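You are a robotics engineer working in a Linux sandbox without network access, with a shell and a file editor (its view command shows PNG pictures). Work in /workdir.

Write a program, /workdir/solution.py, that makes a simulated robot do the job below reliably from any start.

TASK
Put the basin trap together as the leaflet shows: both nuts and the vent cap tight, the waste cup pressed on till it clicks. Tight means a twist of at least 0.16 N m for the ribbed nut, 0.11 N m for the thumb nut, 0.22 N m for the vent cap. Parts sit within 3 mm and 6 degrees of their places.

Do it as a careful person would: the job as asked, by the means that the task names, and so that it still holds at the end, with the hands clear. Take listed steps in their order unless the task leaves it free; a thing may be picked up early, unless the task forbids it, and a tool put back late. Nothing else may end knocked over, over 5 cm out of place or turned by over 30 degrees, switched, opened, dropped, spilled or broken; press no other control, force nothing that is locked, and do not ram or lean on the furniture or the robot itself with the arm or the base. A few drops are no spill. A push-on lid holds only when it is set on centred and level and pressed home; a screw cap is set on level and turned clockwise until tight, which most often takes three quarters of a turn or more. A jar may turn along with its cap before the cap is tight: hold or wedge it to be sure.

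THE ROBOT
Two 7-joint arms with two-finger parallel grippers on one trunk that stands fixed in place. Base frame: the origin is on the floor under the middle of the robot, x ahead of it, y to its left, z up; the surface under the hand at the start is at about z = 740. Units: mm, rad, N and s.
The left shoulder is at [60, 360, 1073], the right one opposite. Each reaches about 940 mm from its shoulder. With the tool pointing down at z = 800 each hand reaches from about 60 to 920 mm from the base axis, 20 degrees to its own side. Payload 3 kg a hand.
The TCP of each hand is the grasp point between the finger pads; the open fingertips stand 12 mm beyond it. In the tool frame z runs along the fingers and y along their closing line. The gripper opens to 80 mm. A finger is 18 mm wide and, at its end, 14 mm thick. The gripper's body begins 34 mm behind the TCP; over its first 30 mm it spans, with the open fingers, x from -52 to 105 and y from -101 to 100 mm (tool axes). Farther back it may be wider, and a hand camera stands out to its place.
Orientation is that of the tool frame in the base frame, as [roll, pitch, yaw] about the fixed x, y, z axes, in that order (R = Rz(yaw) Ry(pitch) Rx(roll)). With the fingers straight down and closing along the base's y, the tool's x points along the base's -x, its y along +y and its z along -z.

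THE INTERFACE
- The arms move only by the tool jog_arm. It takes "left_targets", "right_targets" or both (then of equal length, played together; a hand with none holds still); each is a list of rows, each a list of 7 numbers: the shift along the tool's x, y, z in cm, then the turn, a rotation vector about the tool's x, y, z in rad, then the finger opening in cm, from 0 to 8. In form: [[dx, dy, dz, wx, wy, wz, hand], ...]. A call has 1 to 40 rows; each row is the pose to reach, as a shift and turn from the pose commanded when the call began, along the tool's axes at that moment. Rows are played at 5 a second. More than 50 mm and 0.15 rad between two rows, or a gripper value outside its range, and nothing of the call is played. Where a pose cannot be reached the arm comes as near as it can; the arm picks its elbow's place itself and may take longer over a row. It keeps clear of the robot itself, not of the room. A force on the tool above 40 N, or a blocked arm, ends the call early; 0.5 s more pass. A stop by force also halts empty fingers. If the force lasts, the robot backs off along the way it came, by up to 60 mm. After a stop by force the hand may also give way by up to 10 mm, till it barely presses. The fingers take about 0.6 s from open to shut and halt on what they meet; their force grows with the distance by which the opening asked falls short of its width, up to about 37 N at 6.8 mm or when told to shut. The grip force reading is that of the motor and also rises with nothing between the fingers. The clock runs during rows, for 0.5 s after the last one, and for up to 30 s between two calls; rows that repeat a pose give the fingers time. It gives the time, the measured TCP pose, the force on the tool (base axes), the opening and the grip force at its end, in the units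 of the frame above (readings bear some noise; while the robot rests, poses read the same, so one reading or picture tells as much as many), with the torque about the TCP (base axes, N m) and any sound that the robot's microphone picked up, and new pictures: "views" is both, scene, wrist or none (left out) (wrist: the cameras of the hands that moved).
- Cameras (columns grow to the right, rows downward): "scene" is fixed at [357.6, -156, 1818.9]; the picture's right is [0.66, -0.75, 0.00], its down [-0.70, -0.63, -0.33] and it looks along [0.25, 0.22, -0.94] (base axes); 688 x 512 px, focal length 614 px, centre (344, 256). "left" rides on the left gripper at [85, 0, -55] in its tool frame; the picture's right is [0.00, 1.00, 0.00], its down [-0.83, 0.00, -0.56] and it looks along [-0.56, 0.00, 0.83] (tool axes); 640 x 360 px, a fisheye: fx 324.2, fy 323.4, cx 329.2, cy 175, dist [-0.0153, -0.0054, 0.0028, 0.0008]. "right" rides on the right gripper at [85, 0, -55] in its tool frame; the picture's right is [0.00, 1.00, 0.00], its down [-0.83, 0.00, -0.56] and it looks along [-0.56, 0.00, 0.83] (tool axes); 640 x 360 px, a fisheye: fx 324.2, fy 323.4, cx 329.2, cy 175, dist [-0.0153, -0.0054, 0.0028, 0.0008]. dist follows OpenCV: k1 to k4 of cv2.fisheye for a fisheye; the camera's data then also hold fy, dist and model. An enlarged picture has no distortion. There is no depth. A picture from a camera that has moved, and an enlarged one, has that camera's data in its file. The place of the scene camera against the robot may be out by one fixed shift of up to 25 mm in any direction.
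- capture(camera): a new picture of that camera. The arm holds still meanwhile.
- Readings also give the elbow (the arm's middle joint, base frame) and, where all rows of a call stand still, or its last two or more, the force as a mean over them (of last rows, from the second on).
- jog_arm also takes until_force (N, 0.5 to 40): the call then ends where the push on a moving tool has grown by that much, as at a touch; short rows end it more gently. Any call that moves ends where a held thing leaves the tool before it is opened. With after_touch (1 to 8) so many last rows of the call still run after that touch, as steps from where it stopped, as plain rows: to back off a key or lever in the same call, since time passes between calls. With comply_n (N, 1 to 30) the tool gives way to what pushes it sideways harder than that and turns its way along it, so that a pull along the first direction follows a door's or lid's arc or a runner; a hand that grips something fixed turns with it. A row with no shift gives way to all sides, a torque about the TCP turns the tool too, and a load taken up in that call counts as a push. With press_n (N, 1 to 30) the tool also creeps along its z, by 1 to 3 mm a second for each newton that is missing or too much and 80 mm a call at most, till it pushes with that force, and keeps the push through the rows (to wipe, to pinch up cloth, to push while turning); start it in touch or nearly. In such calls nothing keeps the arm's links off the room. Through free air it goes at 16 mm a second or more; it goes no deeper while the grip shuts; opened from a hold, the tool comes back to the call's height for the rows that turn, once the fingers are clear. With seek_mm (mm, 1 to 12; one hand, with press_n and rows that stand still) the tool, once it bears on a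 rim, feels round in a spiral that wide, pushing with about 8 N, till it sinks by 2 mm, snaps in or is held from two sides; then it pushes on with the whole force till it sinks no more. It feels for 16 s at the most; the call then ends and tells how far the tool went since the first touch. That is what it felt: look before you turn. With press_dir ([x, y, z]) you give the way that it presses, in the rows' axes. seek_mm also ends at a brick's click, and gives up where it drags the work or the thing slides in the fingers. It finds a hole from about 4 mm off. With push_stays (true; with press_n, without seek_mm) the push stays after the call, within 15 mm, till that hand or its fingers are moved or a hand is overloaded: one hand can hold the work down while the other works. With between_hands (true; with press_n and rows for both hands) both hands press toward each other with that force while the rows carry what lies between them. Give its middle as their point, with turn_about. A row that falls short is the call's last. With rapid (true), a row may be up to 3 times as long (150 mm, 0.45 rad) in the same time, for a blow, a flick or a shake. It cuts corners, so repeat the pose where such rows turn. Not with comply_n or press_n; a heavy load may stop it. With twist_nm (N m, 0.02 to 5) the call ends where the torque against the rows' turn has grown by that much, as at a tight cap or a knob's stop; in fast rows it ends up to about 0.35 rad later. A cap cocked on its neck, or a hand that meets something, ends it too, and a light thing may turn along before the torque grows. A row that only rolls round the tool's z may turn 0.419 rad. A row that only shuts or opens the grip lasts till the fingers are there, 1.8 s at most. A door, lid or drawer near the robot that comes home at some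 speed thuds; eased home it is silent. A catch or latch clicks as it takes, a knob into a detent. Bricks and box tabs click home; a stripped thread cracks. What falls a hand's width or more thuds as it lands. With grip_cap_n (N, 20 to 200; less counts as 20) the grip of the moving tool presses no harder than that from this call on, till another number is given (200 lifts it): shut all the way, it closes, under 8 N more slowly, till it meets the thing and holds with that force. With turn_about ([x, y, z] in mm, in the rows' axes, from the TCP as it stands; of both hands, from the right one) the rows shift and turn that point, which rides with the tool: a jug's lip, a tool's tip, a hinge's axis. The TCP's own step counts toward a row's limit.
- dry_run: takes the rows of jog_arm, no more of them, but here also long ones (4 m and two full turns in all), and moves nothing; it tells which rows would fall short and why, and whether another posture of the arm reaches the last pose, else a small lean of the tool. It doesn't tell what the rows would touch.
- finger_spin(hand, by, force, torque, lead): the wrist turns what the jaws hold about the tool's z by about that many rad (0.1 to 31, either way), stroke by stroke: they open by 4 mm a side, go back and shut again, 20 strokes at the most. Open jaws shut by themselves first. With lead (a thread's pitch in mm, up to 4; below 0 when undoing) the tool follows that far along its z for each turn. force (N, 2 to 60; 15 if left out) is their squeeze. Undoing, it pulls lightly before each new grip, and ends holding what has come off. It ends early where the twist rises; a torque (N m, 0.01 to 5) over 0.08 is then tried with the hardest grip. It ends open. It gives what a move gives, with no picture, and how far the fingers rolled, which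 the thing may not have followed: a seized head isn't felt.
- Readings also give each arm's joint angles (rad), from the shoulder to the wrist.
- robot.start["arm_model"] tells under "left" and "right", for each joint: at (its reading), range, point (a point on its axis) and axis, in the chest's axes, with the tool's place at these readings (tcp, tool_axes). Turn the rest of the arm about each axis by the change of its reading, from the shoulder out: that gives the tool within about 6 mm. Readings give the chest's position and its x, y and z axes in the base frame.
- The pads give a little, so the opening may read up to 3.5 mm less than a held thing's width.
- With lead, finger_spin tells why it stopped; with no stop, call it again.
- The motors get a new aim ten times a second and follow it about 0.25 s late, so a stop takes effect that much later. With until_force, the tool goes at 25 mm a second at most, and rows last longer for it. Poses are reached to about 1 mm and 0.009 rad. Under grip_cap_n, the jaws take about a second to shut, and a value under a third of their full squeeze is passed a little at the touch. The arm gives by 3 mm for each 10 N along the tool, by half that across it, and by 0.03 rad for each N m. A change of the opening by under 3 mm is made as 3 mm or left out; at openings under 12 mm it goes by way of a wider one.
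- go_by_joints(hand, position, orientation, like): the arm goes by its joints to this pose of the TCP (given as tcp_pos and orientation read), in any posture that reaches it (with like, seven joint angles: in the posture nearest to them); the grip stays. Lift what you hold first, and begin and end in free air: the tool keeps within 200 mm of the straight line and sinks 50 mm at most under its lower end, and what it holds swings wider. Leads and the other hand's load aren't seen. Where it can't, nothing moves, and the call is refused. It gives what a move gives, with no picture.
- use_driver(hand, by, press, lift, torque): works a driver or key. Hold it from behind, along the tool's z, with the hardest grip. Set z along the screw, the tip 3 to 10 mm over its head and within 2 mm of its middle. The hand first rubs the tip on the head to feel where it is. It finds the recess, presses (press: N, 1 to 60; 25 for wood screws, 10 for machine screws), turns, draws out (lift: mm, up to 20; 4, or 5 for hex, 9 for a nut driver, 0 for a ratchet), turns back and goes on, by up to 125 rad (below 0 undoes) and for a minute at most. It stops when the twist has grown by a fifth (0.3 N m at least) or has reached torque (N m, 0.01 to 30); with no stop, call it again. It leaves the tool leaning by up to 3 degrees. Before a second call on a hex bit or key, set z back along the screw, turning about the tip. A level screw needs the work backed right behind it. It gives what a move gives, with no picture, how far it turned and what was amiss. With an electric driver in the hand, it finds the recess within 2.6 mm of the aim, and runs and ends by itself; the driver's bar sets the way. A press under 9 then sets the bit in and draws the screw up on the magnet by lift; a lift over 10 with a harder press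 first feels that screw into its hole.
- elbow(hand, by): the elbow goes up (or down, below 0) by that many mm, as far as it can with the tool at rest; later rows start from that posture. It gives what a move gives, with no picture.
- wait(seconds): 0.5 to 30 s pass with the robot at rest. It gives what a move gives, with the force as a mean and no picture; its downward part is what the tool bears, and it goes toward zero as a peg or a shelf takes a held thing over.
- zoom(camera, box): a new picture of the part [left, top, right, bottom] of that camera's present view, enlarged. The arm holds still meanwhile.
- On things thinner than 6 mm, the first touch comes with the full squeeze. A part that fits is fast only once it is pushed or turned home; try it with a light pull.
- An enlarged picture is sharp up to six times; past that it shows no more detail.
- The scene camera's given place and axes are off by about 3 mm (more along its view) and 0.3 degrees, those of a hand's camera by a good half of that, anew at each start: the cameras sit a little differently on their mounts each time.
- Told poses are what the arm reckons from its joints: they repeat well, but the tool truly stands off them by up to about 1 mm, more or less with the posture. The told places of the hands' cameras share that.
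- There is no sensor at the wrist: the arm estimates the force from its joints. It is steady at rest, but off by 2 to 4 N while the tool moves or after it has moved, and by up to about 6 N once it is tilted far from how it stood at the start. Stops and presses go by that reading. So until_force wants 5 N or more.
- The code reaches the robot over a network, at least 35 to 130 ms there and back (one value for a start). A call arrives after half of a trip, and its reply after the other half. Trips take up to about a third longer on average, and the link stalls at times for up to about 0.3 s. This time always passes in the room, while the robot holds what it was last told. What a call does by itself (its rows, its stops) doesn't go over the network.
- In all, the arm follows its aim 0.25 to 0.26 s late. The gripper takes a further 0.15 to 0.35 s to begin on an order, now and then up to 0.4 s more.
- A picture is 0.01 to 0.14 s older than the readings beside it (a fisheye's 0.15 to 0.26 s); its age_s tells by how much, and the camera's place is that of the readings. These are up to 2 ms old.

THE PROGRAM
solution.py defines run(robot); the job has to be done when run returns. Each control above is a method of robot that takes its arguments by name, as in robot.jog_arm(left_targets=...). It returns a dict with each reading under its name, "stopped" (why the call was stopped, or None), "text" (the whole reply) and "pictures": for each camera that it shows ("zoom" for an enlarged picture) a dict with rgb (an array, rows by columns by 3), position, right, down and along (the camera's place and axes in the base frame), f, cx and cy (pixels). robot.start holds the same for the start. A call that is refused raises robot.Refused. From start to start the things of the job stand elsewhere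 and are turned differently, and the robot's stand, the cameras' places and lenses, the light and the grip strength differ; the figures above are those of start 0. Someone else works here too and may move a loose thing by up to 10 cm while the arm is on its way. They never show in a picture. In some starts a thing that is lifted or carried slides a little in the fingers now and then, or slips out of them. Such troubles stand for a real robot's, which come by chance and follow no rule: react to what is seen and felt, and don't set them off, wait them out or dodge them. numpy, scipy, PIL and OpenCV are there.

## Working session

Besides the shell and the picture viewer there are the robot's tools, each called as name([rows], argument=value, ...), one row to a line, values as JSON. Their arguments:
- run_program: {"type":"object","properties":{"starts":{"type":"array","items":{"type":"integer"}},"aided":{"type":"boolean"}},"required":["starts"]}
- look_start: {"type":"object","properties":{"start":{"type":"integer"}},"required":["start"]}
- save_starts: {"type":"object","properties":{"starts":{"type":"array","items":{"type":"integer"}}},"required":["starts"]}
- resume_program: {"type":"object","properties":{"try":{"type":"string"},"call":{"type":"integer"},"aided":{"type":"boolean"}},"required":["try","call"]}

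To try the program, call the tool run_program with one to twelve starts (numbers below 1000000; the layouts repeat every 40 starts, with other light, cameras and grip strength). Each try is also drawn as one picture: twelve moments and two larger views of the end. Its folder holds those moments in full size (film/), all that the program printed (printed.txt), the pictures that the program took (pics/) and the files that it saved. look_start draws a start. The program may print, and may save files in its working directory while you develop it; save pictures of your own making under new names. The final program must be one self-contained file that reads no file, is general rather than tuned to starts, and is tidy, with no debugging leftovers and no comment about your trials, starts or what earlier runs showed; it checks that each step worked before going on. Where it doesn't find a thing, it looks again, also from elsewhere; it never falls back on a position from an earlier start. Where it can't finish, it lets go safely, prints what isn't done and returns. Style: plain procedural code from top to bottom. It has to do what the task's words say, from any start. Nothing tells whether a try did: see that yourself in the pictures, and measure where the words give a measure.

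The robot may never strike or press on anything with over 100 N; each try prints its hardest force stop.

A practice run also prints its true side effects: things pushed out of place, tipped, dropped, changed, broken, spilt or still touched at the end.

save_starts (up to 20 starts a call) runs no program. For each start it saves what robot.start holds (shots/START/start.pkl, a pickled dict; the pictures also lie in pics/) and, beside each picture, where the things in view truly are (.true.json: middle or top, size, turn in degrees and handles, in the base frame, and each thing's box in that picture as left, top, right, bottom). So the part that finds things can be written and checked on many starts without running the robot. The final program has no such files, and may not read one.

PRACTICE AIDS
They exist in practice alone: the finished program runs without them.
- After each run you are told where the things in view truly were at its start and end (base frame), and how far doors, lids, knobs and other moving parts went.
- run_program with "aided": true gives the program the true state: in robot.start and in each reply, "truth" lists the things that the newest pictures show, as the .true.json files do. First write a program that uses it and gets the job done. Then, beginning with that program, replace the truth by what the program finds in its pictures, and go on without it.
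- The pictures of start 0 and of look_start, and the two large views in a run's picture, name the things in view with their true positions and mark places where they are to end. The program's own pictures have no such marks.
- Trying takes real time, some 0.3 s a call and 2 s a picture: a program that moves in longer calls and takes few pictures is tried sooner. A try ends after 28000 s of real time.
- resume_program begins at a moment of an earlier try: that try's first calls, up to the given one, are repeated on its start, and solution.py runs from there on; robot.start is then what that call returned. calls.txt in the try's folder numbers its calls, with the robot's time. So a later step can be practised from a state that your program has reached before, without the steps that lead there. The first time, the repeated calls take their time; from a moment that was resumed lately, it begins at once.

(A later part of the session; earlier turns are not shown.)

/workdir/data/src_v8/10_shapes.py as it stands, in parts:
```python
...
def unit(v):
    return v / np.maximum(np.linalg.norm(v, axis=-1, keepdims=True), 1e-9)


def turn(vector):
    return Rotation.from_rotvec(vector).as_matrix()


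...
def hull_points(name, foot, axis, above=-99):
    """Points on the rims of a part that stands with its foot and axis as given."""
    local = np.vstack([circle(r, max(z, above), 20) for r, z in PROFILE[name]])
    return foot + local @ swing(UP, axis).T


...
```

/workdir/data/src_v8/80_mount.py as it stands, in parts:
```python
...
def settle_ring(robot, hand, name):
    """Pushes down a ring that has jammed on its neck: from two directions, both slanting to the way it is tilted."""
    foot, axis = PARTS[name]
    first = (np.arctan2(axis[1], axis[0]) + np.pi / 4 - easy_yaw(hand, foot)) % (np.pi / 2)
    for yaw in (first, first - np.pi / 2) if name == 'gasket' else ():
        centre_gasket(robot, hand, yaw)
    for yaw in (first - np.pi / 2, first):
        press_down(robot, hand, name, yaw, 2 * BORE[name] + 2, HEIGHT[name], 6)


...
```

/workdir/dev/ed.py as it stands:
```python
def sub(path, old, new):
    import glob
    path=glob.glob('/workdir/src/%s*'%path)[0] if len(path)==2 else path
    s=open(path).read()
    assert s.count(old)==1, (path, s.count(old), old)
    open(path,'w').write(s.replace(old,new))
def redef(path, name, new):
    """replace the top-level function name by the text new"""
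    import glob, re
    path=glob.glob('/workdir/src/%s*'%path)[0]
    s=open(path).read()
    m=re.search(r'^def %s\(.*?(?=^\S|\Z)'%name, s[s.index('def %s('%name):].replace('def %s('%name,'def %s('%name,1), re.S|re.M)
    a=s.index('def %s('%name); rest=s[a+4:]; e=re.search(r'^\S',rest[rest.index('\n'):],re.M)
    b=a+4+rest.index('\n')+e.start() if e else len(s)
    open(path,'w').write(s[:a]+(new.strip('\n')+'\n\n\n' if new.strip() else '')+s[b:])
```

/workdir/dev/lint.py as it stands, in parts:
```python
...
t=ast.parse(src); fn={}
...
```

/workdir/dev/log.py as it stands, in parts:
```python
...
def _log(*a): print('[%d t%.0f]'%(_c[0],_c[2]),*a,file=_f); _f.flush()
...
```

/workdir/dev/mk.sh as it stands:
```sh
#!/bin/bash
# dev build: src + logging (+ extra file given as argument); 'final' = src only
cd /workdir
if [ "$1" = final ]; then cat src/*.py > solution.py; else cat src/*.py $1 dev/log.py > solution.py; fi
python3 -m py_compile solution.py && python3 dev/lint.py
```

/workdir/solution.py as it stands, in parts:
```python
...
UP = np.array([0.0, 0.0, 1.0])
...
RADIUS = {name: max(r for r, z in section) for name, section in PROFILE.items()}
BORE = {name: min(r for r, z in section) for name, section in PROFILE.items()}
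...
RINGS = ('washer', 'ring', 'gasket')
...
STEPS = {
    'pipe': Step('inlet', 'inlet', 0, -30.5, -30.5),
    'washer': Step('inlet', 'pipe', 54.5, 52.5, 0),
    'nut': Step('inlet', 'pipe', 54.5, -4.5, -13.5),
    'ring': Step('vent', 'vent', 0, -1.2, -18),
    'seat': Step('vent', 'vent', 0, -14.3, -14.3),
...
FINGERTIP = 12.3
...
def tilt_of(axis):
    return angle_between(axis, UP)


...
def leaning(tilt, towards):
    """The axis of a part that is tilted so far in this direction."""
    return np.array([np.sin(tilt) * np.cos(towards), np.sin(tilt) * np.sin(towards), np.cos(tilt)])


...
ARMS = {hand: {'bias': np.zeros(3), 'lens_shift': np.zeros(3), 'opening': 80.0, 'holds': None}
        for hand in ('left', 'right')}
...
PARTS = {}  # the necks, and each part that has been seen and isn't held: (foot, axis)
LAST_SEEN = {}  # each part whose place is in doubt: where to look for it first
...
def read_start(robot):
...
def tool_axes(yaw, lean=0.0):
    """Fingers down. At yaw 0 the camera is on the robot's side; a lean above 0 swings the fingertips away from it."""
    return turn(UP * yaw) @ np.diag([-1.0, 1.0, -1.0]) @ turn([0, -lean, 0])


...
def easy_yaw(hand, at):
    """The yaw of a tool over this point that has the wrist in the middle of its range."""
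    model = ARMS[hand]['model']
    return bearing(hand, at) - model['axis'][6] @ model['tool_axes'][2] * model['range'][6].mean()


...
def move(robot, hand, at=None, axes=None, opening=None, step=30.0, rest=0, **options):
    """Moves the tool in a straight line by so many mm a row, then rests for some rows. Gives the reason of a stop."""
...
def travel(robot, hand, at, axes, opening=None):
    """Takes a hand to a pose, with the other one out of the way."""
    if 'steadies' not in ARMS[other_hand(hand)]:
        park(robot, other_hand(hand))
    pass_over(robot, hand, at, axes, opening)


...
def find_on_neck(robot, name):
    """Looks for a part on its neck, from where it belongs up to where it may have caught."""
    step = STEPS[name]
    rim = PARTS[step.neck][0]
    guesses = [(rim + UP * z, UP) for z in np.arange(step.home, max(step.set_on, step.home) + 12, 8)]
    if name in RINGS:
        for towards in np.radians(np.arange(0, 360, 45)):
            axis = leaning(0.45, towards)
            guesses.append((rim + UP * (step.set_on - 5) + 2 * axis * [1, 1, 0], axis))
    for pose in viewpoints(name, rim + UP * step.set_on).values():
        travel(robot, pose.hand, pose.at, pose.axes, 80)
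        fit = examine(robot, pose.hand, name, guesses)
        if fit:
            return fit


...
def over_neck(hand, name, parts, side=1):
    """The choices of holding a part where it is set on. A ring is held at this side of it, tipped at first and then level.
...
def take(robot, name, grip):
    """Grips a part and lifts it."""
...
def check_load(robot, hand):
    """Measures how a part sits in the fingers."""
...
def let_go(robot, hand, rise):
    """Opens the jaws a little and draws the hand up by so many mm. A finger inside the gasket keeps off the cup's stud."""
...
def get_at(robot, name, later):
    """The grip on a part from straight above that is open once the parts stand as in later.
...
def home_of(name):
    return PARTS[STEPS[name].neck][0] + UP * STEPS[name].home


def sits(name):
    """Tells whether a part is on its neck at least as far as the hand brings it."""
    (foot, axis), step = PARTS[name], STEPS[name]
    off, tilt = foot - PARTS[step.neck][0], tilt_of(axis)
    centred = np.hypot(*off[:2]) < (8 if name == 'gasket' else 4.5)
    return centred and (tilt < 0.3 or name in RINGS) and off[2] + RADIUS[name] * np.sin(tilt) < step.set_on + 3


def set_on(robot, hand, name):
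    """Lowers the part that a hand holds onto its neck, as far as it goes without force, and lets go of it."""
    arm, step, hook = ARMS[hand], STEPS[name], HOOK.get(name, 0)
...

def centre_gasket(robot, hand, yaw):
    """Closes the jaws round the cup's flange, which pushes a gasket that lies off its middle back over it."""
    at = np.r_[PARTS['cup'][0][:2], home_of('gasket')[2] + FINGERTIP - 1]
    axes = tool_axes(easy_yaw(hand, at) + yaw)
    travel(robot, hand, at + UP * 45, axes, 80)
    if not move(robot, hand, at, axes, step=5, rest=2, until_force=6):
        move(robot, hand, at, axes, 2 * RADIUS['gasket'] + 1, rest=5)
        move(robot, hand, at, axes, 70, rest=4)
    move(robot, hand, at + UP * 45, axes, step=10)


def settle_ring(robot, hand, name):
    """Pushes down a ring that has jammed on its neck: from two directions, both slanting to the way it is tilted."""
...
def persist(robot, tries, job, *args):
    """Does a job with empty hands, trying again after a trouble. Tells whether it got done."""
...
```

View /workdir/runs/059_start24/film.png

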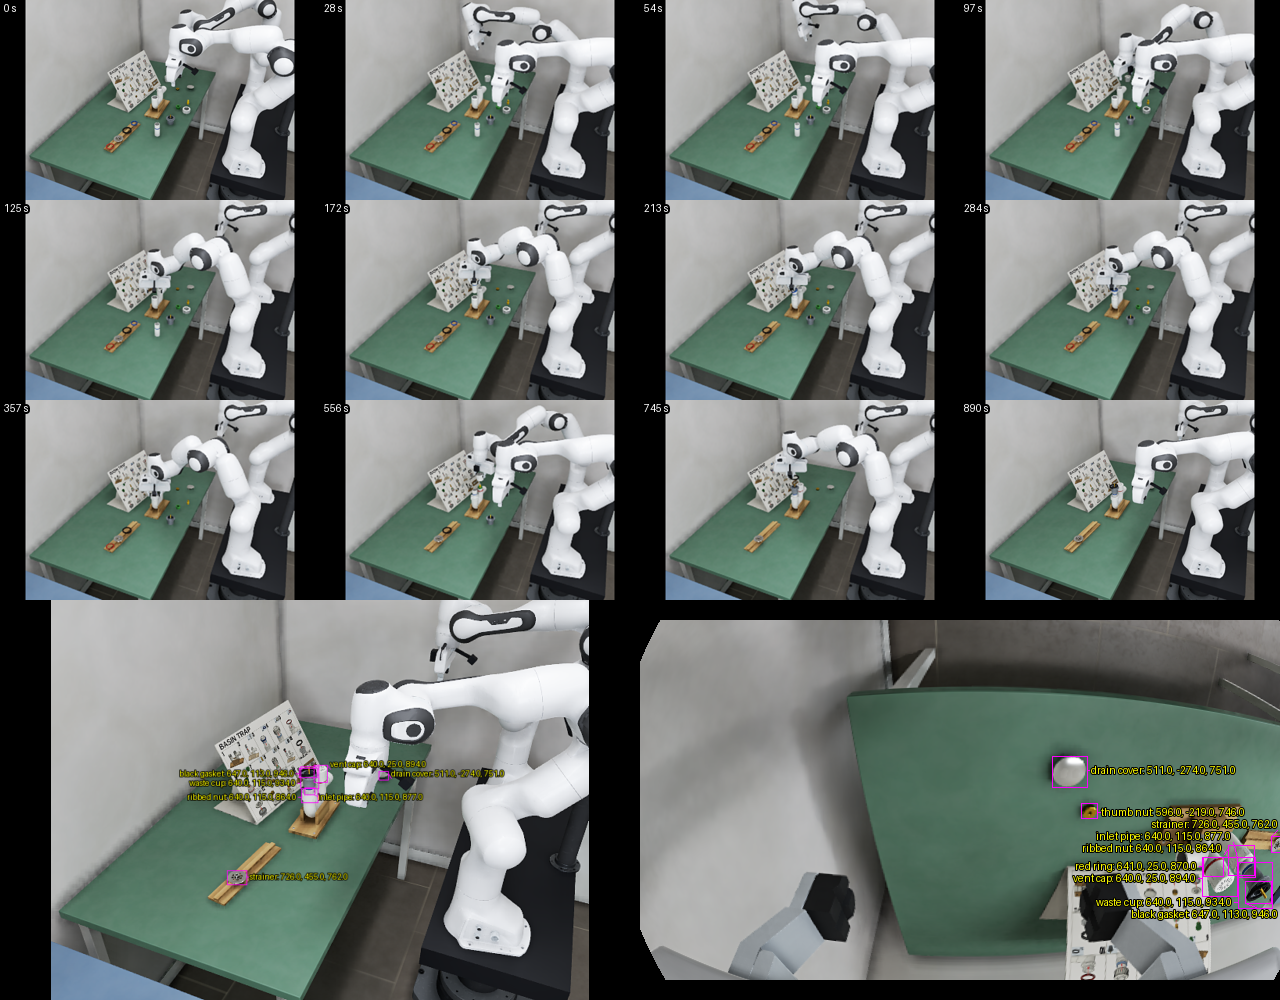

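```bash
cd /workdir && python3 - <<'E'
from PIL import Image
fs=['runs/059_start24/pics/%d_zoom.png'%k for k in (321,322,330,333,335,341,344,386)]
ims=[Image.open(f).convert('RGB') for f in fs]
ims=[i.resize((400,int(i.height*400/i.width))) for i in ims]
H=max(i.height for i in ims); o=Image.new('RGB',(1600,2*H))
for k,i in enumerate(ims): o.paste(i,(k%4*400,k//4*H))
o.save('/tmp/w.png'); print(o.size)
E
cat dev/rs.sh
```

```text
(1600, 800)
#!/bin/bash
# dev/rs.sh TRY CALL [TRY CALL ...] < extra : dev build with those states inlined; extra defines run() and calls restore(robot)
cd /workdir
python3 - "$@" > /tmp/extra.py <<'PY'
import sys,base64,zlib
a=sys.argv[1:]
b=[(int(c),base64.b64encode(zlib.compress(open('/workdir/runs/%s/state_%s.pkl'%(t,c),'rb').read())).decode()) for t,c in zip(a[::2],a[1::2])]
print('''
def restore(robot):
    import pickle,base64,zlib
    all_=[(c,pickle.loads(zlib.decompress(base64.b64decode(b)))) for c,b in %r]
    c,s=min(all_,key=lambda cs:sum(np.linalg.norm(cs[1]['ARMS'][h]['at']-robot.start[h+'_tcp_pos']) for h in ARMS if h+'_tcp_pos' in robot.start))
    for h in ARMS: ARMS[h].update(s['ARMS'][h])
    FIXTURES.update(s['FIXTURES']); PARTS.update(s['PARTS']); LAST_SEEN.update(s['LAST_SEEN']); MOUNTED.extend(s['MOUNTED'])
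    BARE[:]=np.unpackbits(s['BARE'])[:BARE.size].reshape(BARE.shape)>0
    [ARMS[h].setdefault('aim',ARMS[h]['at']) for h in ARMS]; note(robot.start); _c[0]=c
'''%b)
PY
cat >> /tmp/extra.py
dev/mk.sh /tmp/extra.py
```

View /tmp/w.png

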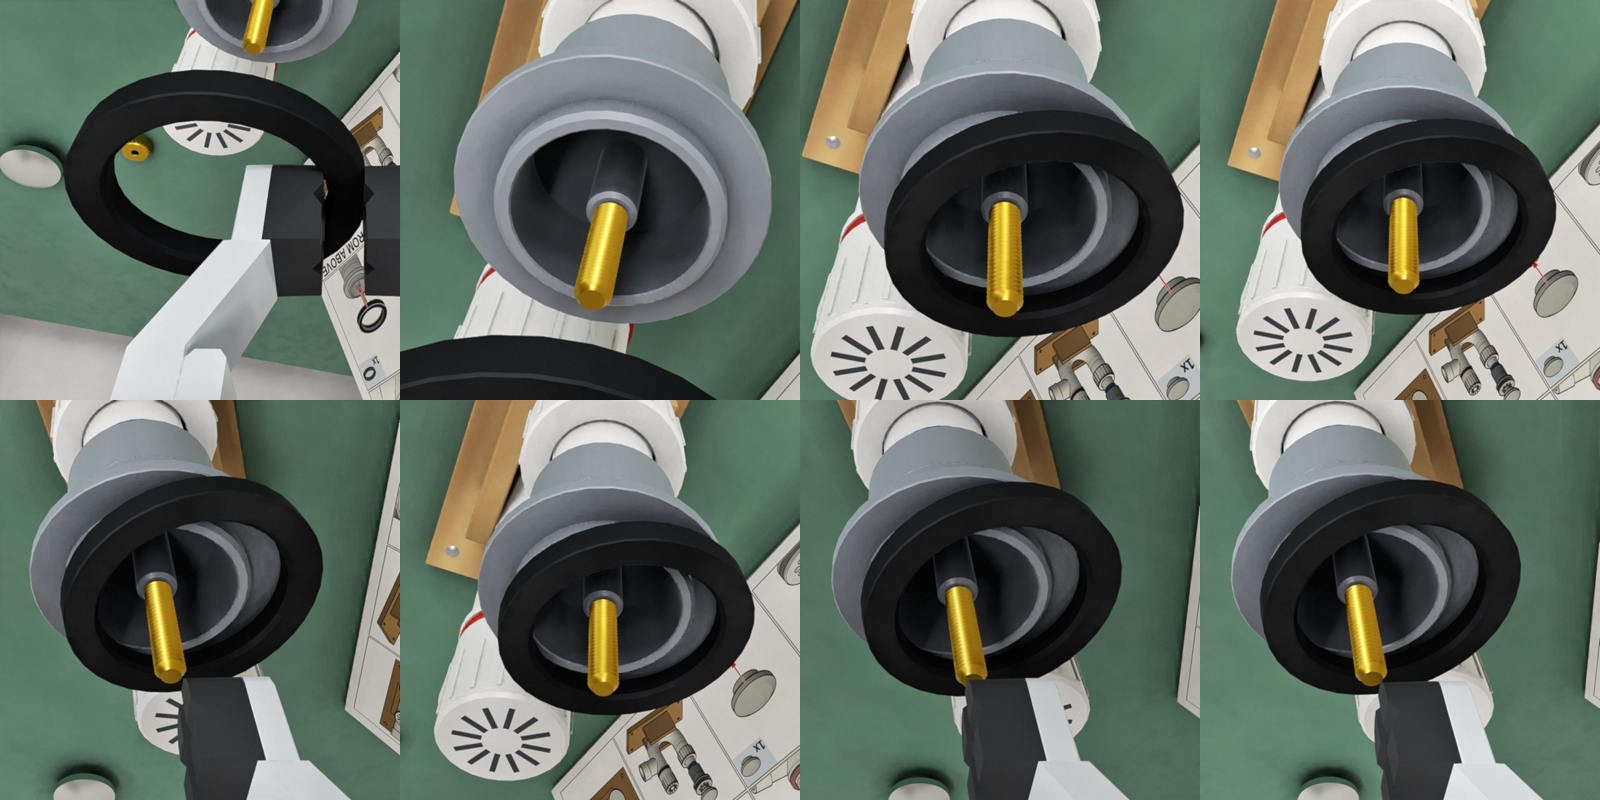

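```bash
cd /workdir && python3 - <<'E'
import sys; sys.path.insert(0,'dev')
from ed import *
redef('80','sits','''
def sits(name):
    """Tells whether a part is on its neck at least as far as the hand brings it. The gasket need only lie round the stud."""
    (foot, axis), step = PARTS[name], STEPS[name]
    off, tilt = foot - PARTS[step.neck][0], tilt_of(axis)
    if name == 'gasket':
        return np.hypot(*off[:2]) < BORE[name]
    low = off[2] + RADIUS[name] * np.sin(tilt) < step.set_on + 3
    return np.hypot(*off[:2]) < 4.5 and (tilt < 0.3 or name in RINGS) and low
''')
redef('80','centre_gasket','''
def centre_gasket(robot, hand, yaw):
    """Closes the jaws round the cup's flange, which pushes a gasket that lies off its middle back over it."""
    at = np.r_[PARTS['cup'][0][:2], home_of('gasket')[2] + FINGERTIP - 1]
    axes, aside = tool_axes(easy_yaw(hand, at) + yaw), (PARTS['gasket'][0] - at) * [0.5, 0.5, 0]
    travel(robot, hand, at + aside + UP * 45, axes, 80)
    if not move(robot, hand, at + aside, axes, step=5, rest=2, until_force=6):
        move(robot, hand, at, axes, step=3, rest=1)
        move(robot, hand, at, axes, 2 * RADIUS['gasket'] + 1, rest=5)
        move(robot, hand, at, axes, 70, rest=4)
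    move(robot, hand, ARMS[hand]['at'] + UP * 45, axes, step=10)
''')
sub('65',"""        for towards in np.radians(np.arange(0, 360, 45)):
            axis = leaning(0.45, towards)
            guesses.append((rim + UP * (step.set_on - 5) + 2 * axis * [1, 1, 0], axis))
""","""        tilt, off, low = (0.15, 10, 0) if name == 'gasket' else (0.45, 1, 5)
        for towards in np.radians(np.arange(0, 360, 45)):
            guesses.append((rim + UP * (step.set_on - low) + off * leaning(np.pi / 2, towards), leaning(tilt, towards)))
""")
E
cat > dev/x_gasket.py <<'E'
# practice harness: pipe and cup are mounted, the gasket is let go off centre and put right
import os
def misplace(robot,name,off,z):
    grip=get_at(robot,name,{}); take(robot,name,grip); hand=grip.hand; arm=ARMS[hand]
    rim=PARTS[STEPS[name].neck][0]
    axes=max(over_neck(hand,name,PARTS,-np.sign(arm['holds']['foot'][1])),key=lambda p:p.ease).axes
    travel(robot,hand,rim+UP*(STEPS[name].clear+40)-axes@arm['holds']['foot'],axes); check_load(robot,hand)
    out=-np.sign(arm['holds']['foot'][1]); shift=axes@np.array([off[0],out*off[1],0])
    at=np.r_[PARTS[STEPS[name].guide][0][:2],rim[2]+z]+shift-axes@arm['holds']['foot']
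    move(robot,hand,at+UP*30,axes,rest=2); move(robot,hand,at,axes,step=4,until_force=6); let_go(robot,hand,45)
    LAST_SEEN[name]=at; _log('DROPPED',name,off)
def run(robot):
    read_start(robot); rng=np.random.default_rng(int.from_bytes(os.urandom(4),'big'))
    if persist(robot,3,survey) and persist(robot,3,calibrate,'left') and persist(robot,3,calibrate,'right') and persist(robot,3,measure_necks):
        for n in ('washer','nut','ring','seat','float','cap'): STEPS.pop(n)
        if persist(robot,5,mount,'pipe') and persist(robot,5,mount,'cup'):
            r,a=rng.uniform(4,16),rng.uniform(-1.3,1.3)
            persist(robot,3,misplace,'gasket',(r*np.sin(a),r*np.cos(a)),81)
            n=_c[0]; ok=persist(robot,5,mount,'gasket'); t=_T.get('gasket',(0,{}))
            _log('RESULT gasket',ok,'calls',_c[0]-n,t[1].get('centre'),t[1].get('tilt'))
    persist(robot,2,park,'left')
E
dev/mk.sh dev/x_gasket.py
```

```text
unused: []
longest line 143
```

run_program(starts=[64,60,61,62,66,68,607,609], aided=true)

```text
start 64: the program ran to its end; ended at 314 s after 133 calls; force stops 0; side effects: none; picture: runs/060_start64/film.png
truly, at the start (base frame, mm): inlet pipe middle [536.0, 319.0, 782.0], turned -24.0 degrees; blue washer middle [705.0, 293.0, 761.0], turned -98.0 degrees; red ring middle [737.0, 531.0, 759.0], turned -98.0 degrees; valve seat middle [510.0, 13.0, 752.0], turned -85.0 degrees; valve float middle [464.0, -68.0, 756.0], turned -133.0 degrees; black gasket middle [715.0, 371.0, 760.0], turned -98.0 degrees; strainer middle [727.0, 455.0, 762.0], turned -98.0 degrees; drain cover middle [511.0, -274.0, 751.0], turned 72.0 degrees; ribbed nut middle [447.0, 24.0, 753.0], turned -103.0 degrees; vent cap middle [717.0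, -320.0, 761.0], turned -55.0 degrees; waste cup middle [503.0, 180.0, 774.0], turned -109.0 degrees; thumb nut middle [596.0, -219.0, 746.0], turned 36.0 degrees; leaflet middle [866.0, -38.0, 873.0], turned -99.0 degrees; ribbed board middle [721.0, 410.0, 748.0], turned -98.0 degrees
truly, at the end (base frame, mm): inlet pipe middle [640.0, 115.0, 877.0], turned -40.0 degrees; blue washer middle [705.0, 293.0, 761.0], turned -98.0 degrees; red ring middle [737.0, 531.0, 759.0], turned -98.0 degrees; valve seat middle [510.0, 13.0, 752.0], turned -85.0 degrees; valve float middle [464.0, -68.0, 756.0], turned -133.0 degrees; black gasket middle [641.0, 116.0, 943.0], turned -118.0 degrees; strainer middle [727.0, 455.0, 762.0], turned -98.0 degrees; drain cover middle [511.0, -274.0, 751.0], turned 72.0 degrees; ribbed nut middle [447.0, 24.0, 753.0], turned -103.0 degrees; vent cap middle [717.0, -320.0, 761.0], turned -55.0 degrees; waste cup middle [640.0, 115.0, 934.0], turned -112.0 degrees; thumb nut middle [596.0, -219.0, 746.0], turned 36.0 degrees

start 60: the program ran to its end; ended at 580 s after 244 calls; force stops 0; side effects: none; picture: runs/060_start60/film.png
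truly, at the start (base frame, mm): inlet pipe middle [602.0, 58.0, 782.0], turned 36.0 degrees; blue washer middle [787.0, 182.0, 761.0], turned -93.0 degrees; red ring middle [799.0, 421.0, 759.0], turned -93.0 degrees; valve seat middle [588.0, -212.0, 752.0], turned 22.0 degrees; valve float middle [544.0, -391.0, 756.0], turned -34.0 degrees; black gasket middle [791.0, 259.0, 760.0], turned -93.0 degrees; strainer middle [795.0, 344.0, 762.0], turned -93.0 degrees; drain cover middle [741.0, -307.0, 751.0], turned 49.0 degrees; ribbed nut middle [531.0, 38.0, 753.0], turned -19.0 degrees; vent cap middle [582.0, -81.0, 761.0], turned -71.0 degrees; waste cup middle [612.0, 279.0, 774.0], turned -29.0 degrees; thumb nut middle [720.0, -227.0, 746.0], turned 153.0 degrees
truly, at the end (base frame, mm): inlet pipe middle [739.0, 15.0, 877.0], turned -3.0 degrees; blue washer middle [787.0, 182.0, 761.0], turned -93.0 degrees; red ring middle [799.0, 421.0, 759.0], turned -93.0 degrees; valve seat middle [588.0, -212.0, 752.0], turned 22.0 degrees; valve float middle [544.0, -391.0, 756.0], turned -34.0 degrees; black gasket middle [740.0, 14.0, 943.0], turned -52.0 degrees; strainer middle [795.0, 344.0, 762.0], turned -93.0 degrees; drain cover middle [741.0, -307.0, 751.0], turned 49.0 degrees; ribbed nut middle [531.0, 38.0, 753.0], turned -19.0 degrees; vent cap middle [582.0, -81.0, 761.0], turned -71.0 degrees; waste cup middle [739.0, 15.0, 934.0], turned -85.0 degrees; thumb nut middle [720.0, -227.0, 746.0], turned 153.0 degrees
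Trouble: the black gasket is not where it should be.
Trouble: the black gasket is not where it should be.
Trouble: the black gasket is not where it should be.

start 61: the program ran to its end; ended at 465 s after 202 calls; force stops 0; side effects: none; picture: runs/060_start61/film.png
truly, at the start (base frame, mm): inlet pipe middle [535.0, -134.0, 782.0], turned -79.0 degrees; blue washer middle [762.0, 33.0, 761.0], turned -86.0 degrees; red ring middle [747.0, 272.0, 759.0], turned -86.0 degrees; valve seat middle [697.0, -255.0, 752.0], turned -53.0 degrees; valve float middle [586.0, -307.0, 756.0], turned -43.0 degrees; black gasket middle [757.0, 110.0, 760.0], turned -86.0 degrees; strainer middle [752.0, 195.0, 762.0], turned -86.0 degrees; drain cover middle [438.0, -452.0, 751.0], turned -141.0 degrees; ribbed nut middle [523.0, 298.0, 753.0], turned -14.0 degrees; vent cap middle [514.0, -229.0, 761.0], turned -41.0 degrees; waste cup middle [579.0, 44.0, 774.0], turned 169.0 degrees; thumb nut middle [437.0, -173.0, 746.0], turned -166.0 degrees; ribbed board middle [754.0, 150.0, 748.0], turned -86.0 degrees
truly, at the end (base frame, mm): inlet pipe middle [640.0, -85.0, 877.0], turned -44.0 degrees; blue washer middle [762.0, 33.0, 761.0], turned -86.0 degrees; red ring middle [747.0, 272.0, 759.0], turned -86.0 degrees; valve seat middle [697.0, -255.0, 752.0], turned -53.0 degrees; valve float middle [586.0, -307.0, 756.0], turned -43.0 degrees; black gasket middle [640.0, -86.0, 943.0], turned -104.0 degrees; strainer middle [752.0, 195.0, 762.0], turned -86.0 degrees; drain cover middle [438.0, -452.0, 751.0], turned -141.0 degrees; ribbed nut middle [523.0, 298.0, 753.0], turned -14.0 degrees; vent cap middle [514.0, -229.0,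 761.0], turned -41.0 degrees; waste cup middle [640.0, -85.0, 934.0], turned 151.0 degrees; thumb nut middle [437.0, -173.0, 746.0], turned -166.0 degrees; leaflet middle [906.0, -255.0, 873.0], turned -81.0 degrees; ribbed board middle [754.0, 150.0, 748.0], turned -86.0 degrees
Trouble: the black gasket is not where it should be.
Trouble: the black gasket is not where it should be.

start 62: the program ran to its end; ended at 311 s after 133 calls; force stops 0; side effects: none; picture: runs/060_start62/film.png
truly, at the start (base frame, mm): inlet pipe middle [593.0, 44.0, 782.0], turned 128.0 degrees; blue washer middle [879.0, 157.0, 761.0], turned -63.0 degrees; red ring middle [771.0, 371.0, 759.0], turned -63.0 degrees; valve seat middle [645.0, 157.0, 752.0], turned 150.0 degrees; valve float middle [463.0, -74.0, 756.0], turned 45.0 degrees; black gasket middle [844.0, 227.0, 760.0], turned -63.0 degrees; strainer middle [805.0, 303.0, 762.0], turned -63.0 degrees; drain cover middle [565.0, -83.0, 751.0], turned -60.0 degrees; ribbed nut middle [517.0, 368.0, 753.0], turned 62.0 degrees; vent cap middle [615.0, -437.0, 761.0], turned 100.0 degrees; waste cup middle [641.0, 292.0, 774.0], turned 136.0 degrees; thumb nut middle [516.0, -238.0, 746.0], turned 7.0 degrees; ribbed board middle [826.0, 262.0, 748.0], turned -63.0 degrees
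truly, at the end (base frame, mm): inlet pipe middle [690.0, 15.0, 877.0], turned 120.0 degrees; blue washer middle [879.0, 157.0, 761.0], turned -63.0 degrees; red ring middle [771.0, 371.0, 759.0], turned -63.0 degrees; valve seat middle [645.0, 157.0, 752.0], turned 150.0 degrees; valve float middle [463.0, -74.0, 756.0], turned 45.0 degrees; black gasket middle [691.0, 15.0, 943.0], turned 170.0 degrees; strainer middle [805.0, 303.0, 762.0], turned -63.0 degrees; drain cover middle [565.0, -83.0, 751.0], turned -60.0 degrees; ribbed nut middle [517.0, 368.0, 753.0], turned 62.0 degrees; vent cap middle [615.0, -437.0, 761.0], turned 100.0 degrees; waste cup middle [690.0, 15.0, 934.0], turned 114.0 degrees; thumb nut middle [516.0, -238.0, 746.0], turned 7.0 degrees

start 66: the program ran to its end; ended at 321 s after 139 calls; force stops 0; side effects: none; picture: runs/060_start66/film.png
truly, at the start (base frame, mm): inlet pipe middle [467.0, 90.0, 782.0], turned 91.0 degrees; blue washer middle [608.0, 80.0, 761.0], turned -90.0 degrees; red ring middle [609.0, 320.0, 759.0], turned -90.0 degrees; valve seat middle [690.0, -87.0, 752.0], turned 27.0 degrees; valve float middle [451.0, -4.0, 756.0], turned -12.0 degrees; black gasket middle [609.0, 158.0, 760.0], turned -90.0 degrees; strainer middle [609.0, 243.0, 762.0], turned -90.0 degrees; drain cover middle [682.0, -355.0, 751.0], turned -1.0 degrees; ribbed nut middle [450.0, 348.0, 753.0], turned 171.0 degrees; vent cap middle [420.0, -364.0, 761.0], turned 104.0 degrees; waste cup middle [715.0, 176.0, 774.0], turned -99.0 degrees; thumb nut middle [520.0, -237.0, 746.0], turned -59.0 degrees; ribbed board middle [609.0, 198.0, 748.0], turned -90.0 degrees; leaflet middle [900.0, -194.0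, 873.0], turned -102.0 degrees
truly, at the end (base frame, mm): inlet pipe middle [590.0, -35.0, 877.0], turned 83.0 degrees; blue washer middle [608.0, 80.0, 761.0], turned -90.0 degrees; red ring middle [609.0, 320.0, 759.0], turned -90.0 degrees; valve seat middle [690.0, -87.0, 752.0], turned 27.0 degrees; valve float middle [451.0, -4.0, 756.0], turned -12.0 degrees; black gasket middle [591.0, -35.0, 943.0], turned -117.0 degrees; strainer middle [609.0, 243.0, 762.0], turned -90.0 degrees; drain cover middle [682.0, -355.0, 751.0], turned -1.0 degrees; ribbed nut middle [450.0, 348.0, 753.0], turned 171.0 degrees; vent cap middle [420.0, -364.0, 761.0], turned 104.0 degrees; waste cup middle [590.0, -35.0, 934.0], turned -120.0 degrees; thumb nut middle [520.0, -237.0, 746.0], turned -59.0 degrees

start 68: the program ran to its end; ended at 313 s after 133 calls; force stops 0; side effects: none; picture: runs/060_start68/film.png
truly, at the start (base frame, mm): inlet pipe middle [480.0, 120.0, 782.0], turned 115.0 degrees; blue washer middle [649.0, 295.0, 761.0], turned -80.0 degrees; red ring middle [607.0, 531.0, 759.0], turned -80.0 degrees; valve seat middle [724.0, -193.0, 752.0], turned 55.0 degrees; valve float middle [428.0, -346.0, 756.0], turned -159.0 degrees; black gasket middle [635.0, 372.0, 760.0], turned -80.0 degrees; strainer middle [621.0, 456.0, 762.0], turned -80.0 degrees; drain cover middle [521.0, -240.0, 751.0], turned -166.0 degrees; ribbed nut middle [789.0, 572.0, 753.0], turned -134.0 degrees; vent cap middle [511.0, 25.0, 761.0], turned -27.0 degrees; waste cup middle [758.0, 267.0, 774.0], turned 175.0 degrees; thumb nut middle [581.0, -87.0, 746.0], turned -134.0 degrees; ribbed board middle [629.0, 411.0, 748.0], turned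 -80.0 degrees
truly, at the end (base frame, mm): inlet pipe middle [640.0, 115.0, 877.0], turned 123.0 degrees; blue washer middle [649.0, 295.0, 761.0], turned -80.0 degrees; red ring middle [607.0, 531.0, 759.0], turned -80.0 degrees; valve seat middle [724.0, -193.0, 752.0], turned 55.0 degrees; valve float middle [428.0, -346.0, 756.0], turned -159.0 degrees; black gasket middle [641.0, 115.0, 943.0], turned -103.0 degrees; strainer middle [621.0, 456.0, 762.0], turned -80.0 degrees; drain cover middle [521.0, -240.0, 751.0], turned -166.0 degrees; ribbed nut middle [789.0, 572.0, 753.0], turned -134.0 degrees; vent cap middle [511.0, 25.0, 761.0], turned -27.0 degrees; waste cup middle [640.0, 115.0, 934.0], turned 158.0 degrees; thumb nut middle [581.0, -87.0, 746.0], turned -134.0 degrees

start 607: the program ran to its end; ended at 766 s after 315 calls; force stops 0; side effects: none; picture: runs/060_start607/film.png
truly, at the start (base frame, mm): inlet pipe middle [584.0, 249.0, 782.0], turned -10.0 degrees; blue washer middle [555.0, -51.0, 761.0], turned -102.0 degrees; red ring middle [604.0, 184.0, 759.0], turned -102.0 degrees; valve seat middle [529.0, -399.0, 752.0], turned 51.0 degrees; valve float middle [466.0, -539.0, 756.0], turned 21.0 degrees; black gasket middle [571.0, 25.0, 760.0], turned -102.0 degrees; strainer middle [588.0, 108.0, 762.0], turned -102.0 degrees; drain cover middle [408.0, -382.0, 751.0], turned 51.0 degrees; ribbed nut middle [431.0, 12.0, 753.0], turned -4.0 degrees; vent cap middle [643.0, -345.0, 761.0], turned -33.0 degrees; waste cup middle [383.0, 123.0, 774.0], turned 1.0 degrees; thumb nut middle [362.0, -232.0, 746.0], turned -85.0 degrees; ribbed board middle [579.0, 64.0, 748.0], turned -102.0 degrees
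truly, at the end (base frame, mm): inlet pipe middle [540.0, -185.0, 877.0], turned -45.0 degrees; blue washer middle [556.0, -50.0, 761.0], turned -102.0 degrees; red ring middle [605.0, 185.0, 759.0], turned -102.0 degrees; valve seat middle [529.0, -399.0, 752.0], turned 51.0 degrees; valve float middle [466.0, -539.0, 756.0], turned 21.0 degrees; black gasket middle [529.0, -178.0, 945.0], turned -168.0 degrees; strainer middle [589.0, 109.0, 762.0], turned -102.0 degrees; drain cover middle [408.0, -382.0, 751.0], turned 51.0 degrees; ribbed nut middle [431.0, 12.0, 753.0], turned -4.0 degrees; vent cap middle [643.0, -345.0, 761.0], turned -33.0 degrees; waste cup middle [540.0, -185.0, 934.0], turned -10.0 degrees; thumb nut middle [362.0, -232.0, 746.0], turned -85.0 degrees; leaflet middle [829.0, -328.0, 873.0], turned -99.0 degrees; ribbed board middle [580.0, 65.0, 748.0], turned -102.0 degrees
Trouble: the black gasket is not where it should be.
Trouble: the black gasket is not where it should be.
Trouble: the black gasket is not where it should be.
Trouble: the black gasket is not where it should be.
Trouble: the black gasket is not where it should be.

start 609: the program ran to its end; ended at 303 s after 135 calls; force stops 0; side effects: none; picture: runs/060_start609/film.png
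truly, at the start (base frame, mm): inlet pipe middle [671.0, -2.0, 782.0], turned -32.0 degrees; blue washer middle [583.0, 202.0, 761.0], turned -78.0 degrees; red ring middle [534.0, 437.0, 759.0], turned -78.0 degrees; valve seat middle [532.0, -196.0, 752.0], turned -150.0 degrees; valve float middle [402.0, -266.0, 756.0], turned -1.0 degrees; black gasket middle [567.0, 278.0, 760.0], turned -78.0 degrees; strainer middle [550.0, 361.0, 762.0], turned -78.0 degrees; drain cover middle [366.0, -85.0, 751.0], turned 127.0 degrees; ribbed nut middle [770.0, 146.0, 753.0], turned 158.0 degrees; vent cap middle [447.0, -401.0, 761.0], turned -129.0 degrees; waste cup middle [400.0, 152.0, 774.0], turned 175.0 degrees; thumb nut middle [588.0, -215.0, 746.0], turned -39.0 degrees; ribbed board middle [559.0, 317.0, 748.0], turned -78.0 degrees
truly, at the end (base frame, mm): inlet pipe middle [540.0, 15.0, 877.0], turned -55.0 degrees; blue washer middle [583.0, 202.0, 761.0], turned -78.0 degrees; red ring middle [534.0, 437.0, 759.0], turned -78.0 degrees; valve seat middle [532.0, -196.0, 752.0], turned -150.0 degrees; valve float middle [402.0, -266.0, 756.0], turned -1.0 degrees; black gasket middle [540.0, 15.0, 943.0], turned -105.0 degrees; strainer middle [550.0, 361.0, 762.0], turned -78.0 degrees; drain cover middle [366.0, -85.0, 751.0], turned 127.0 degrees; ribbed nut middle [770.0, 146.0, 753.0], turned 158.0 degrees; vent cap middle [447.0, -401.0, 761.0], turned -129.0 degrees; waste cup middle [540.0, 15.0, 934.0], turned 174.0 degrees; thumb nut middle [588.0, -215.0, 746.0], turned -39.0 degrees; ribbed board middle [559.0, 317.0, 748.0], turned -78.0 degrees
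```

```bash
cd /workdir && for s in 64 60 61 62 66 68 607 609; do echo "#### $s"; sed -n '/DROPPED/,$p' runs/060_start$s/log.txt | grep -E "DROPPED|RESULT|  -> \(|in_place gasket .*tilt" | grep -v "== in_place" | sed -E 's/FIT.*true/true/' | uniq -f2 | cut -c1-150; done; sed -n '/DROPPED/,$p' runs/060_start607/log.txt | grep -v -E "examine|raise_elbow" | cut -c1-170 | head -48
```

```text
#### 64
[107 t247] DROPPED gasket (np.float64(2.430225625239323), np.float64(5.7507089383744106))
[109 t249]   -> (array([645.19, 118.58, 942.98]), array([0.11, 0.1 , 0.99]))
[131 t305]   true [641.0, 116.0, 943.0] tilt 0
[131 t305] RESULT gasket True calls 24 [641.0, 116.0, 943.0] 0
#### 60
[108 t255] DROPPED gasket (np.float64(-11.535157478818373), np.float64(7.298960607548615))
[110 t259]   -> (array([749.4 ,  27.3 , 940.93]), array([0.25, 0.29, 0.92]))
[132 t314]   true [756.0, 19.0, 943.0] tilt 23
[135 t318]   -> (array([755.45,  18.76, 940.13]), array([0.38, 0.08, 0.92]))
[146 t341]   -> (array([755.54,  18.72, 940.13]), array([0.38, 0.08, 0.92]))
[168 t396]   true [754.0, 8.0, 943.0] tilt 22
[171 t400]   -> (array([753.47,   9.03, 940.3 ]), array([ 0.33, -0.19,  0.92]))
[182 t425]   -> (array([753.13,   6.08, 940.17]), array([ 0.31, -0.23,  0.92]))
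[204 t483]   true [746.0, 0.0, 943.0] tilt 22
[207 t487]   -> (array([746.03,   1.6 , 940.41]), array([ 0.14, -0.35,  0.93]))
[219 t514]   -> (array([749.26,   2.39, 940.36]), array([ 0.21, -0.31,  0.93]))
[241 t570]   true [740.0, 14.0, 943.0] tilt 0
[241 t570] RESULT gasket True calls 133 [740.0, 14.0, 943.0] 0
#### 61
[107 t243] DROPPED gasket (np.float64(-11.345320762120888), np.float64(7.362770670547738))
[111 t256]   -> (array([653.23, -90.39, 940.43]), array([ 0.34, -0.12,  0.93]))
[133 t310]   true [654.0, -87.0, 944.0] tilt 20
[136 t314]   -> (array([652.4 , -86.72, 940.97]), array([ 0.33, -0.08,  0.94]))
[147 t335]   -> (array([655.35, -85.92, 939.86]), array([ 0.37, -0.01,  0.93]))
[169 t390]   true [645.0, -81.0, 946.0] tilt 8
[172 t394]   -> (array([644.23, -81.39, 942.5 ]), array([0.11, 0.08, 0.99]))
[180 t412]   -> (array([645.45, -81.03, 942.18]), array([0.14, 0.09, 0.99]))
[202 t465]   true [640.0, -86.0, 943.0] tilt 0
[202 t465] RESULT gasket True calls 95 [640.0, -86.0, 943.0] 0
#### 62
[106 t247] DROPPED gasket (np.float64(6.552677964892637), np.float64(2.847530444097388))
[108 t250]   -> (array([690.19,  21.72, 942.87]), array([0.03, 0.15, 0.99]))
[131 t302]   true [691.0, 15.0, 943.0] tilt 0
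[131 t302] RESULT gasket True calls 25 [691.0, 15.0, 943.0] 0
#### 66
[113 t254] DROPPED gasket (np.float64(4.43022689347403), np.float64(5.752969047443717))
[115 t256]   -> (array([595.95, -29.63, 942.49]), array([0.13, 0.12, 0.98]))
[137 t313]   true [591.0, -35.0, 943.0] tilt 0
[137 t313] RESULT gasket True calls 24 [591.0, -35.0, 943.0] 0
#### 68
[107 t249] DROPPED gasket (np.float64(-3.5233541883191553), np.float64(2.1096551570108377))
[109 t251]   -> (array([642.43, 113.76, 942.2 ]), array([ 0.08, -0.06,  0.99]))
[131 t305]   true [641.0, 115.0, 943.0] tilt 0
[131 t305] RESULT gasket True calls 24 [641.0, 115.0, 943.0] 0
#### 607
[113 t262] DROPPED gasket (np.float64(-10.646186411664534), np.float64(6.743533999637066))
[117 t274]   -> (array([ 537.82, -169.05,  940.2 ]), array([-0.02,  0.36,  0.93]))
[141 t332]   true [528.0, -175.0, 943.0] tilt 22
[144 t336]   -> (array([ 528.  , -174.9 ,  940.15]), array([-0.29,  0.24,  0.93]))
[159 t379]   -> (array([ 525.52, -175.94,  940.  ]), array([-0.32,  0.2 ,  0.92]))
[182 t434]   true [528.0, -181.0, 944.0] tilt 18
[185 t439]   -> (array([ 528.46, -180.64,  941.28]), array([-0.28,  0.12,  0.95]))
[198 t478]   -> (array([ 528.37, -180.61,  941.43]), array([-0.29,  0.12,  0.95]))
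[220 t531]   true [524.0, -182.0, 943.0] tilt 22
[223 t535]   -> (array([ 524.36, -181.52,  940.11]), array([-0.36,  0.1 ,  0.93]))
[237 t575]   -> (array([ 525.32, -177.56,  939.81]), array([-0.34,  0.18,  0.92]))
[260 t630]   true [532.0, -171.0, 943.0] tilt 23
[263 t634]   -> (array([ 531.29, -171.99,  940.11]), array([-0.2 ,  0.32,  0.92]))
[279 t679]   -> (array([ 527.7 , -173.82,  939.76]), array([-0.28,  0.26,  0.92]))
[303 t734]   true [529.0, -178.0, 945.0] tilt 19
[306 t738]   -> (array([ 528.73, -178.38,  941.28]), array([-0.26,  0.18,  0.95]))
[315 t766] RESULT gasket False calls 202 [529.0, -178.0, 945.0] 19
#### 609
[109 t239] DROPPED gasket (np.float64(4.040529644943203), np.float64(1.4884425429255281))
[111 t241]   -> (array([541.08,  18.69, 943.13]), array([0.  , 0.12, 0.99]))
[133 t295]   true [540.0, 15.0, 943.0] tilt 0
[133 t295] RESULT gasket True calls 24 [540.0, 15.0, 943.0] 0
[113 t262] DROPPED gasket (np.float64(-10.646186411664534), np.float64(6.743533999637066))
[113 t262] == mount gasket
[113 t262] == search gasket
[117 t274]   -> (array([ 537.82, -169.05,  940.2 ]), array([-0.02,  0.36,  0.93]))
[119 t288] centre_gasket<settle_ring  l [ 538.8 -176.9  950.7] w 79.9 F [0.1 2.4 0.9] {'until_force': 6} 
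[120 t289] centre_gasket<settle_ring  l [ 539.3 -184.5  950.2] w 79.9 F [0.  3.7 1.4]  
[121 t291] centre_gasket<settle_ring  l [ 539.1 -184.8  950.4] w 58.1 F [-0.4  3.9  1.1]  
[122 t292] centre_gasket<settle_ring  l [ 539.1 -184.8  950.4] w 70.0 F [-0.3  4.   1.3]  
[123 t294] centre_gasket<settle_ring  l [ 539.4 -184.7  995.3] w 70.0 F [-0.4  1.8 -2.3]  
[126 t302] centre_gasket<settle_ring  l [ 538.8 -176.5  949.9] w 79.9 F [-1.2  0.5  1.2] {'until_force': 6} 
[127 t304] centre_gasket<settle_ring  l [ 538.7 -183.9  950.3] w 79.9 F [-0.3  3.  -0.8]  
[128 t306] centre_gasket<settle_ring  l [ 539.7 -184.4  952.1] w 58.1 F [-0.1  2.2  0.9]  
[129 t307] centre_gasket<settle_ring  l [ 539.7 -184.5  949.9] w 70.0 F [-1.   2.5  0.5]  
[130 t309] centre_gasket<settle_ring  l [ 539.4 -184.1  994.7] w 70.0 F [ 0.5  3.5 -1.7]  
[133 t313] press_down<settle_ring  l [ 539.  -184.6  993.6] w 44.2 F [ 0.6  3.7 -0.2]  
[134 t317] press_down<settle_ring  l [ 539.2 -184.5  952.7] w 44.2 F [-1.5  3.7  0.4] {'until_force': 6} 
[135 t318] press_down<settle_ring  l [ 539.1 -184.9  994.1] w 44.2 F [ 0.2  1.1 -0.9]  
[137 t324] press_down<settle_ring  l [ 538.8 -184.1  993.5] w 44.2 F [-1.7  3.2 -0.5]  
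[138 t327] press_down<settle_ring  l [ 538.9 -184.1  963.5] w 44.2 F [0.7 2.4 2.2] {'until_force': 6} ['TOUCH']
[139 t328] press_down<settle_ring  l [ 539.  -184.9  994.1] w 44.2 F [-0.7  3.4 -1.9]  
[139 t328] == in_place gasket
[141 t332]   FIT 34 in_place gasket [ 539.83 -184.41  934.02] d(tool) [0.1 0.8 5.3] tilt [-0.2 -0.2] up 0 share 0.55 sup -12 col 0.31  true [528.0, -175.0, 943.0] tilt 22
[141 t332]   FIT 35 in_place gasket [ 539.77 -184.68  934.56] d(tool) [-0.2  0.7  4.7] tilt [-1.9  0.8] up 2 share 0.64 sup -9 col 0.32  true [528.0, -175.0, 943.0] tilt 
[141 t332]   -> False
[141 t332] == search gasket
[144 t336]   -> (array([ 528.  , -174.9 ,  940.15]), array([-0.29,  0.24,  0.93]))
[147 t353] go_by_joints<park go_by_joints l [ 350.2  430.1 1122.7] w 79.9 F [-0.8  3.   0.4]  
[149 t358]   FIT 48 aim_at gasket [ 527.88 -175.14  939.97] d(tool) [ 0.3 -0.1  0.2] tilt [ 0.3 21.9] up 22 share 0.90 sup 72 col 0.72  true [528.0, -175.0, 943.0] tilt 2
[150 t359] take<mount  r [ 546.1 -188.8  976.4] w 22.8 F [ 2.9  0.  -0.8]  
[151 t361] take<mount  r [ 546.6 -189.6  958.3] w 22.8 F [ 1.9 -0.8  0.2] {'until_force': 5} 
[152 t362] take<mount  r [ 546.5 -190.   962.8] w 22.8 F [ 1.7 -1.1 -1.2]  
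[153 t364] take<mount  r [ 546.9 -189.6  962.6] w 12.2 F [ 1.2 -0.9 -1.2]  
[154 t365] take<mount  r [ 546.9 -189.6  962.6] w 23.1 F [ 1.6 -1.  -1. ]  
[155 t367] take<mount  r [ 546.8 -189.6  988.6] w 23.1 F [ 0.9  0.4 -1.6]  
[155 t367] !! TROUBLE in mount the black gasket is not where it should be
[155 t367] == mount gasket
[155 t367] == search gasket
[159 t379]   -> (array([ 525.52, -175.94,  940.  ]), array([-0.32,  0.2 ,  0.92]))
[161 t392] centre_gasket<settle_ring  l [ 532.5 -180.2  951.3] w 79.9 F [2.  2.4 0.5] {'until_force': 6} 
[162 t393] centre_gasket<settle_ring  l [ 539.9 -184.4  950.8] w 79.9 F [-1.1  3.3  0.1]  
[163 t395] centre_gasket<settle_ring  l [ 539.9 -184.5  951.2] w 58.1 F [-0.4  3.4  2.1]  
[164 t397] centre_gasket<settle_ring  l [ 539.7 -184.6  950.4] w 70.0 F [-0.3  3.   0.3]  
[165 t398] centre_gasket<settle_ring  l [ 539.4 -184.4  996. ] w 70.0 F [-0.1  2.4 -1.5]  
[168 t407] centre_gasket<settle_ring  l [ 532.6 -180.   950. ] w 79.9 F [0.1 3.2 2.3] {'until_force': 6} 
[169 t408] centre_gasket<settle_ring  l [ 539.1 -184.4  950.2] w 79.9 F [-1.9  4.  -0.4]  
[170 t410] centre_gasket<settle_ring  l [ 538.9 -184.2  950.4] w 61.9 F [-1.3  4.3  0.4]  
[171 t411] centre_gasket<settle_ring  l [ 538.9 -184.2  950.5] w 70.0 F [-1.6  4.3  0. ]  
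[172 t413] centre_gasket<settle_ring  l [ 538.8 -184.1  995.6] w 70.0 F [-1.4  3.5 -1.1]  
```

```bash
cd /workdir && python3 - <<'E'
import sys; sys.path.insert(0,'dev')
from ed import *
redef('80','centre_gasket','''
def centre_gasket(robot, hand):
    """Pushes a gasket that lies off the cup's middle back with one finger, which lifts its lower side on the way.

    Then the jaws close round the cup's flange from two directions."""
    home = home_of('gasket')[2]
    at, sag = np.r_[PARTS['cup'][0][:2], home + FINGERTIP - 1], home - hull_points('gasket', *PARTS['gasket'])[:, 2].min()
    off = (PARTS['gasket'][0] - at) * [1, 1, 0]
    yaw = (np.arctan2(off[1], off[0]) - easy_yaw(hand, at)) % np.pi - np.pi / 2
    axes = tool_axes(easy_yaw(hand, at) + yaw)
    travel(robot, hand, at + off / 2 + UP * 45, axes, 80)
    if not move(robot, hand, at + off / 2 - UP * max(sag, 0), axes, step=5, rest=2, until_force=6):
        move(robot, hand, at - 10 * unit(off), axes, step=2, until_force=8)
        for frame in (axes, turn(-UP * np.copysign(np.pi / 2, yaw)) @ axes):
            move(robot, hand, at, frame, rest=1)
            move(robot, hand, at, frame, 2 * RADIUS['gasket'] + 1, rest=5)
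            move(robot, hand, at, frame, 80, rest=4)
    move(robot, hand, ARMS[hand]['at'] + UP * 45, step=10)
''')
sub('80',"""    for yaw in (first, first - np.pi / 2) if name == 'gasket' else ():
        centre_gasket(robot, hand, yaw)
""","""    if name == 'gasket':
        centre_gasket(robot, hand)
""")
E
sed -i 's/rng.uniform(4,16)/rng.uniform(7,16.5)/; s/persist(robot,5,mount,.gasket.)/persist(robot,3,mount,"gasket")/' dev/x_gasket.py; dev/mk.sh dev/x_gasket.py
```

```text
unused: []
longest line 143
```

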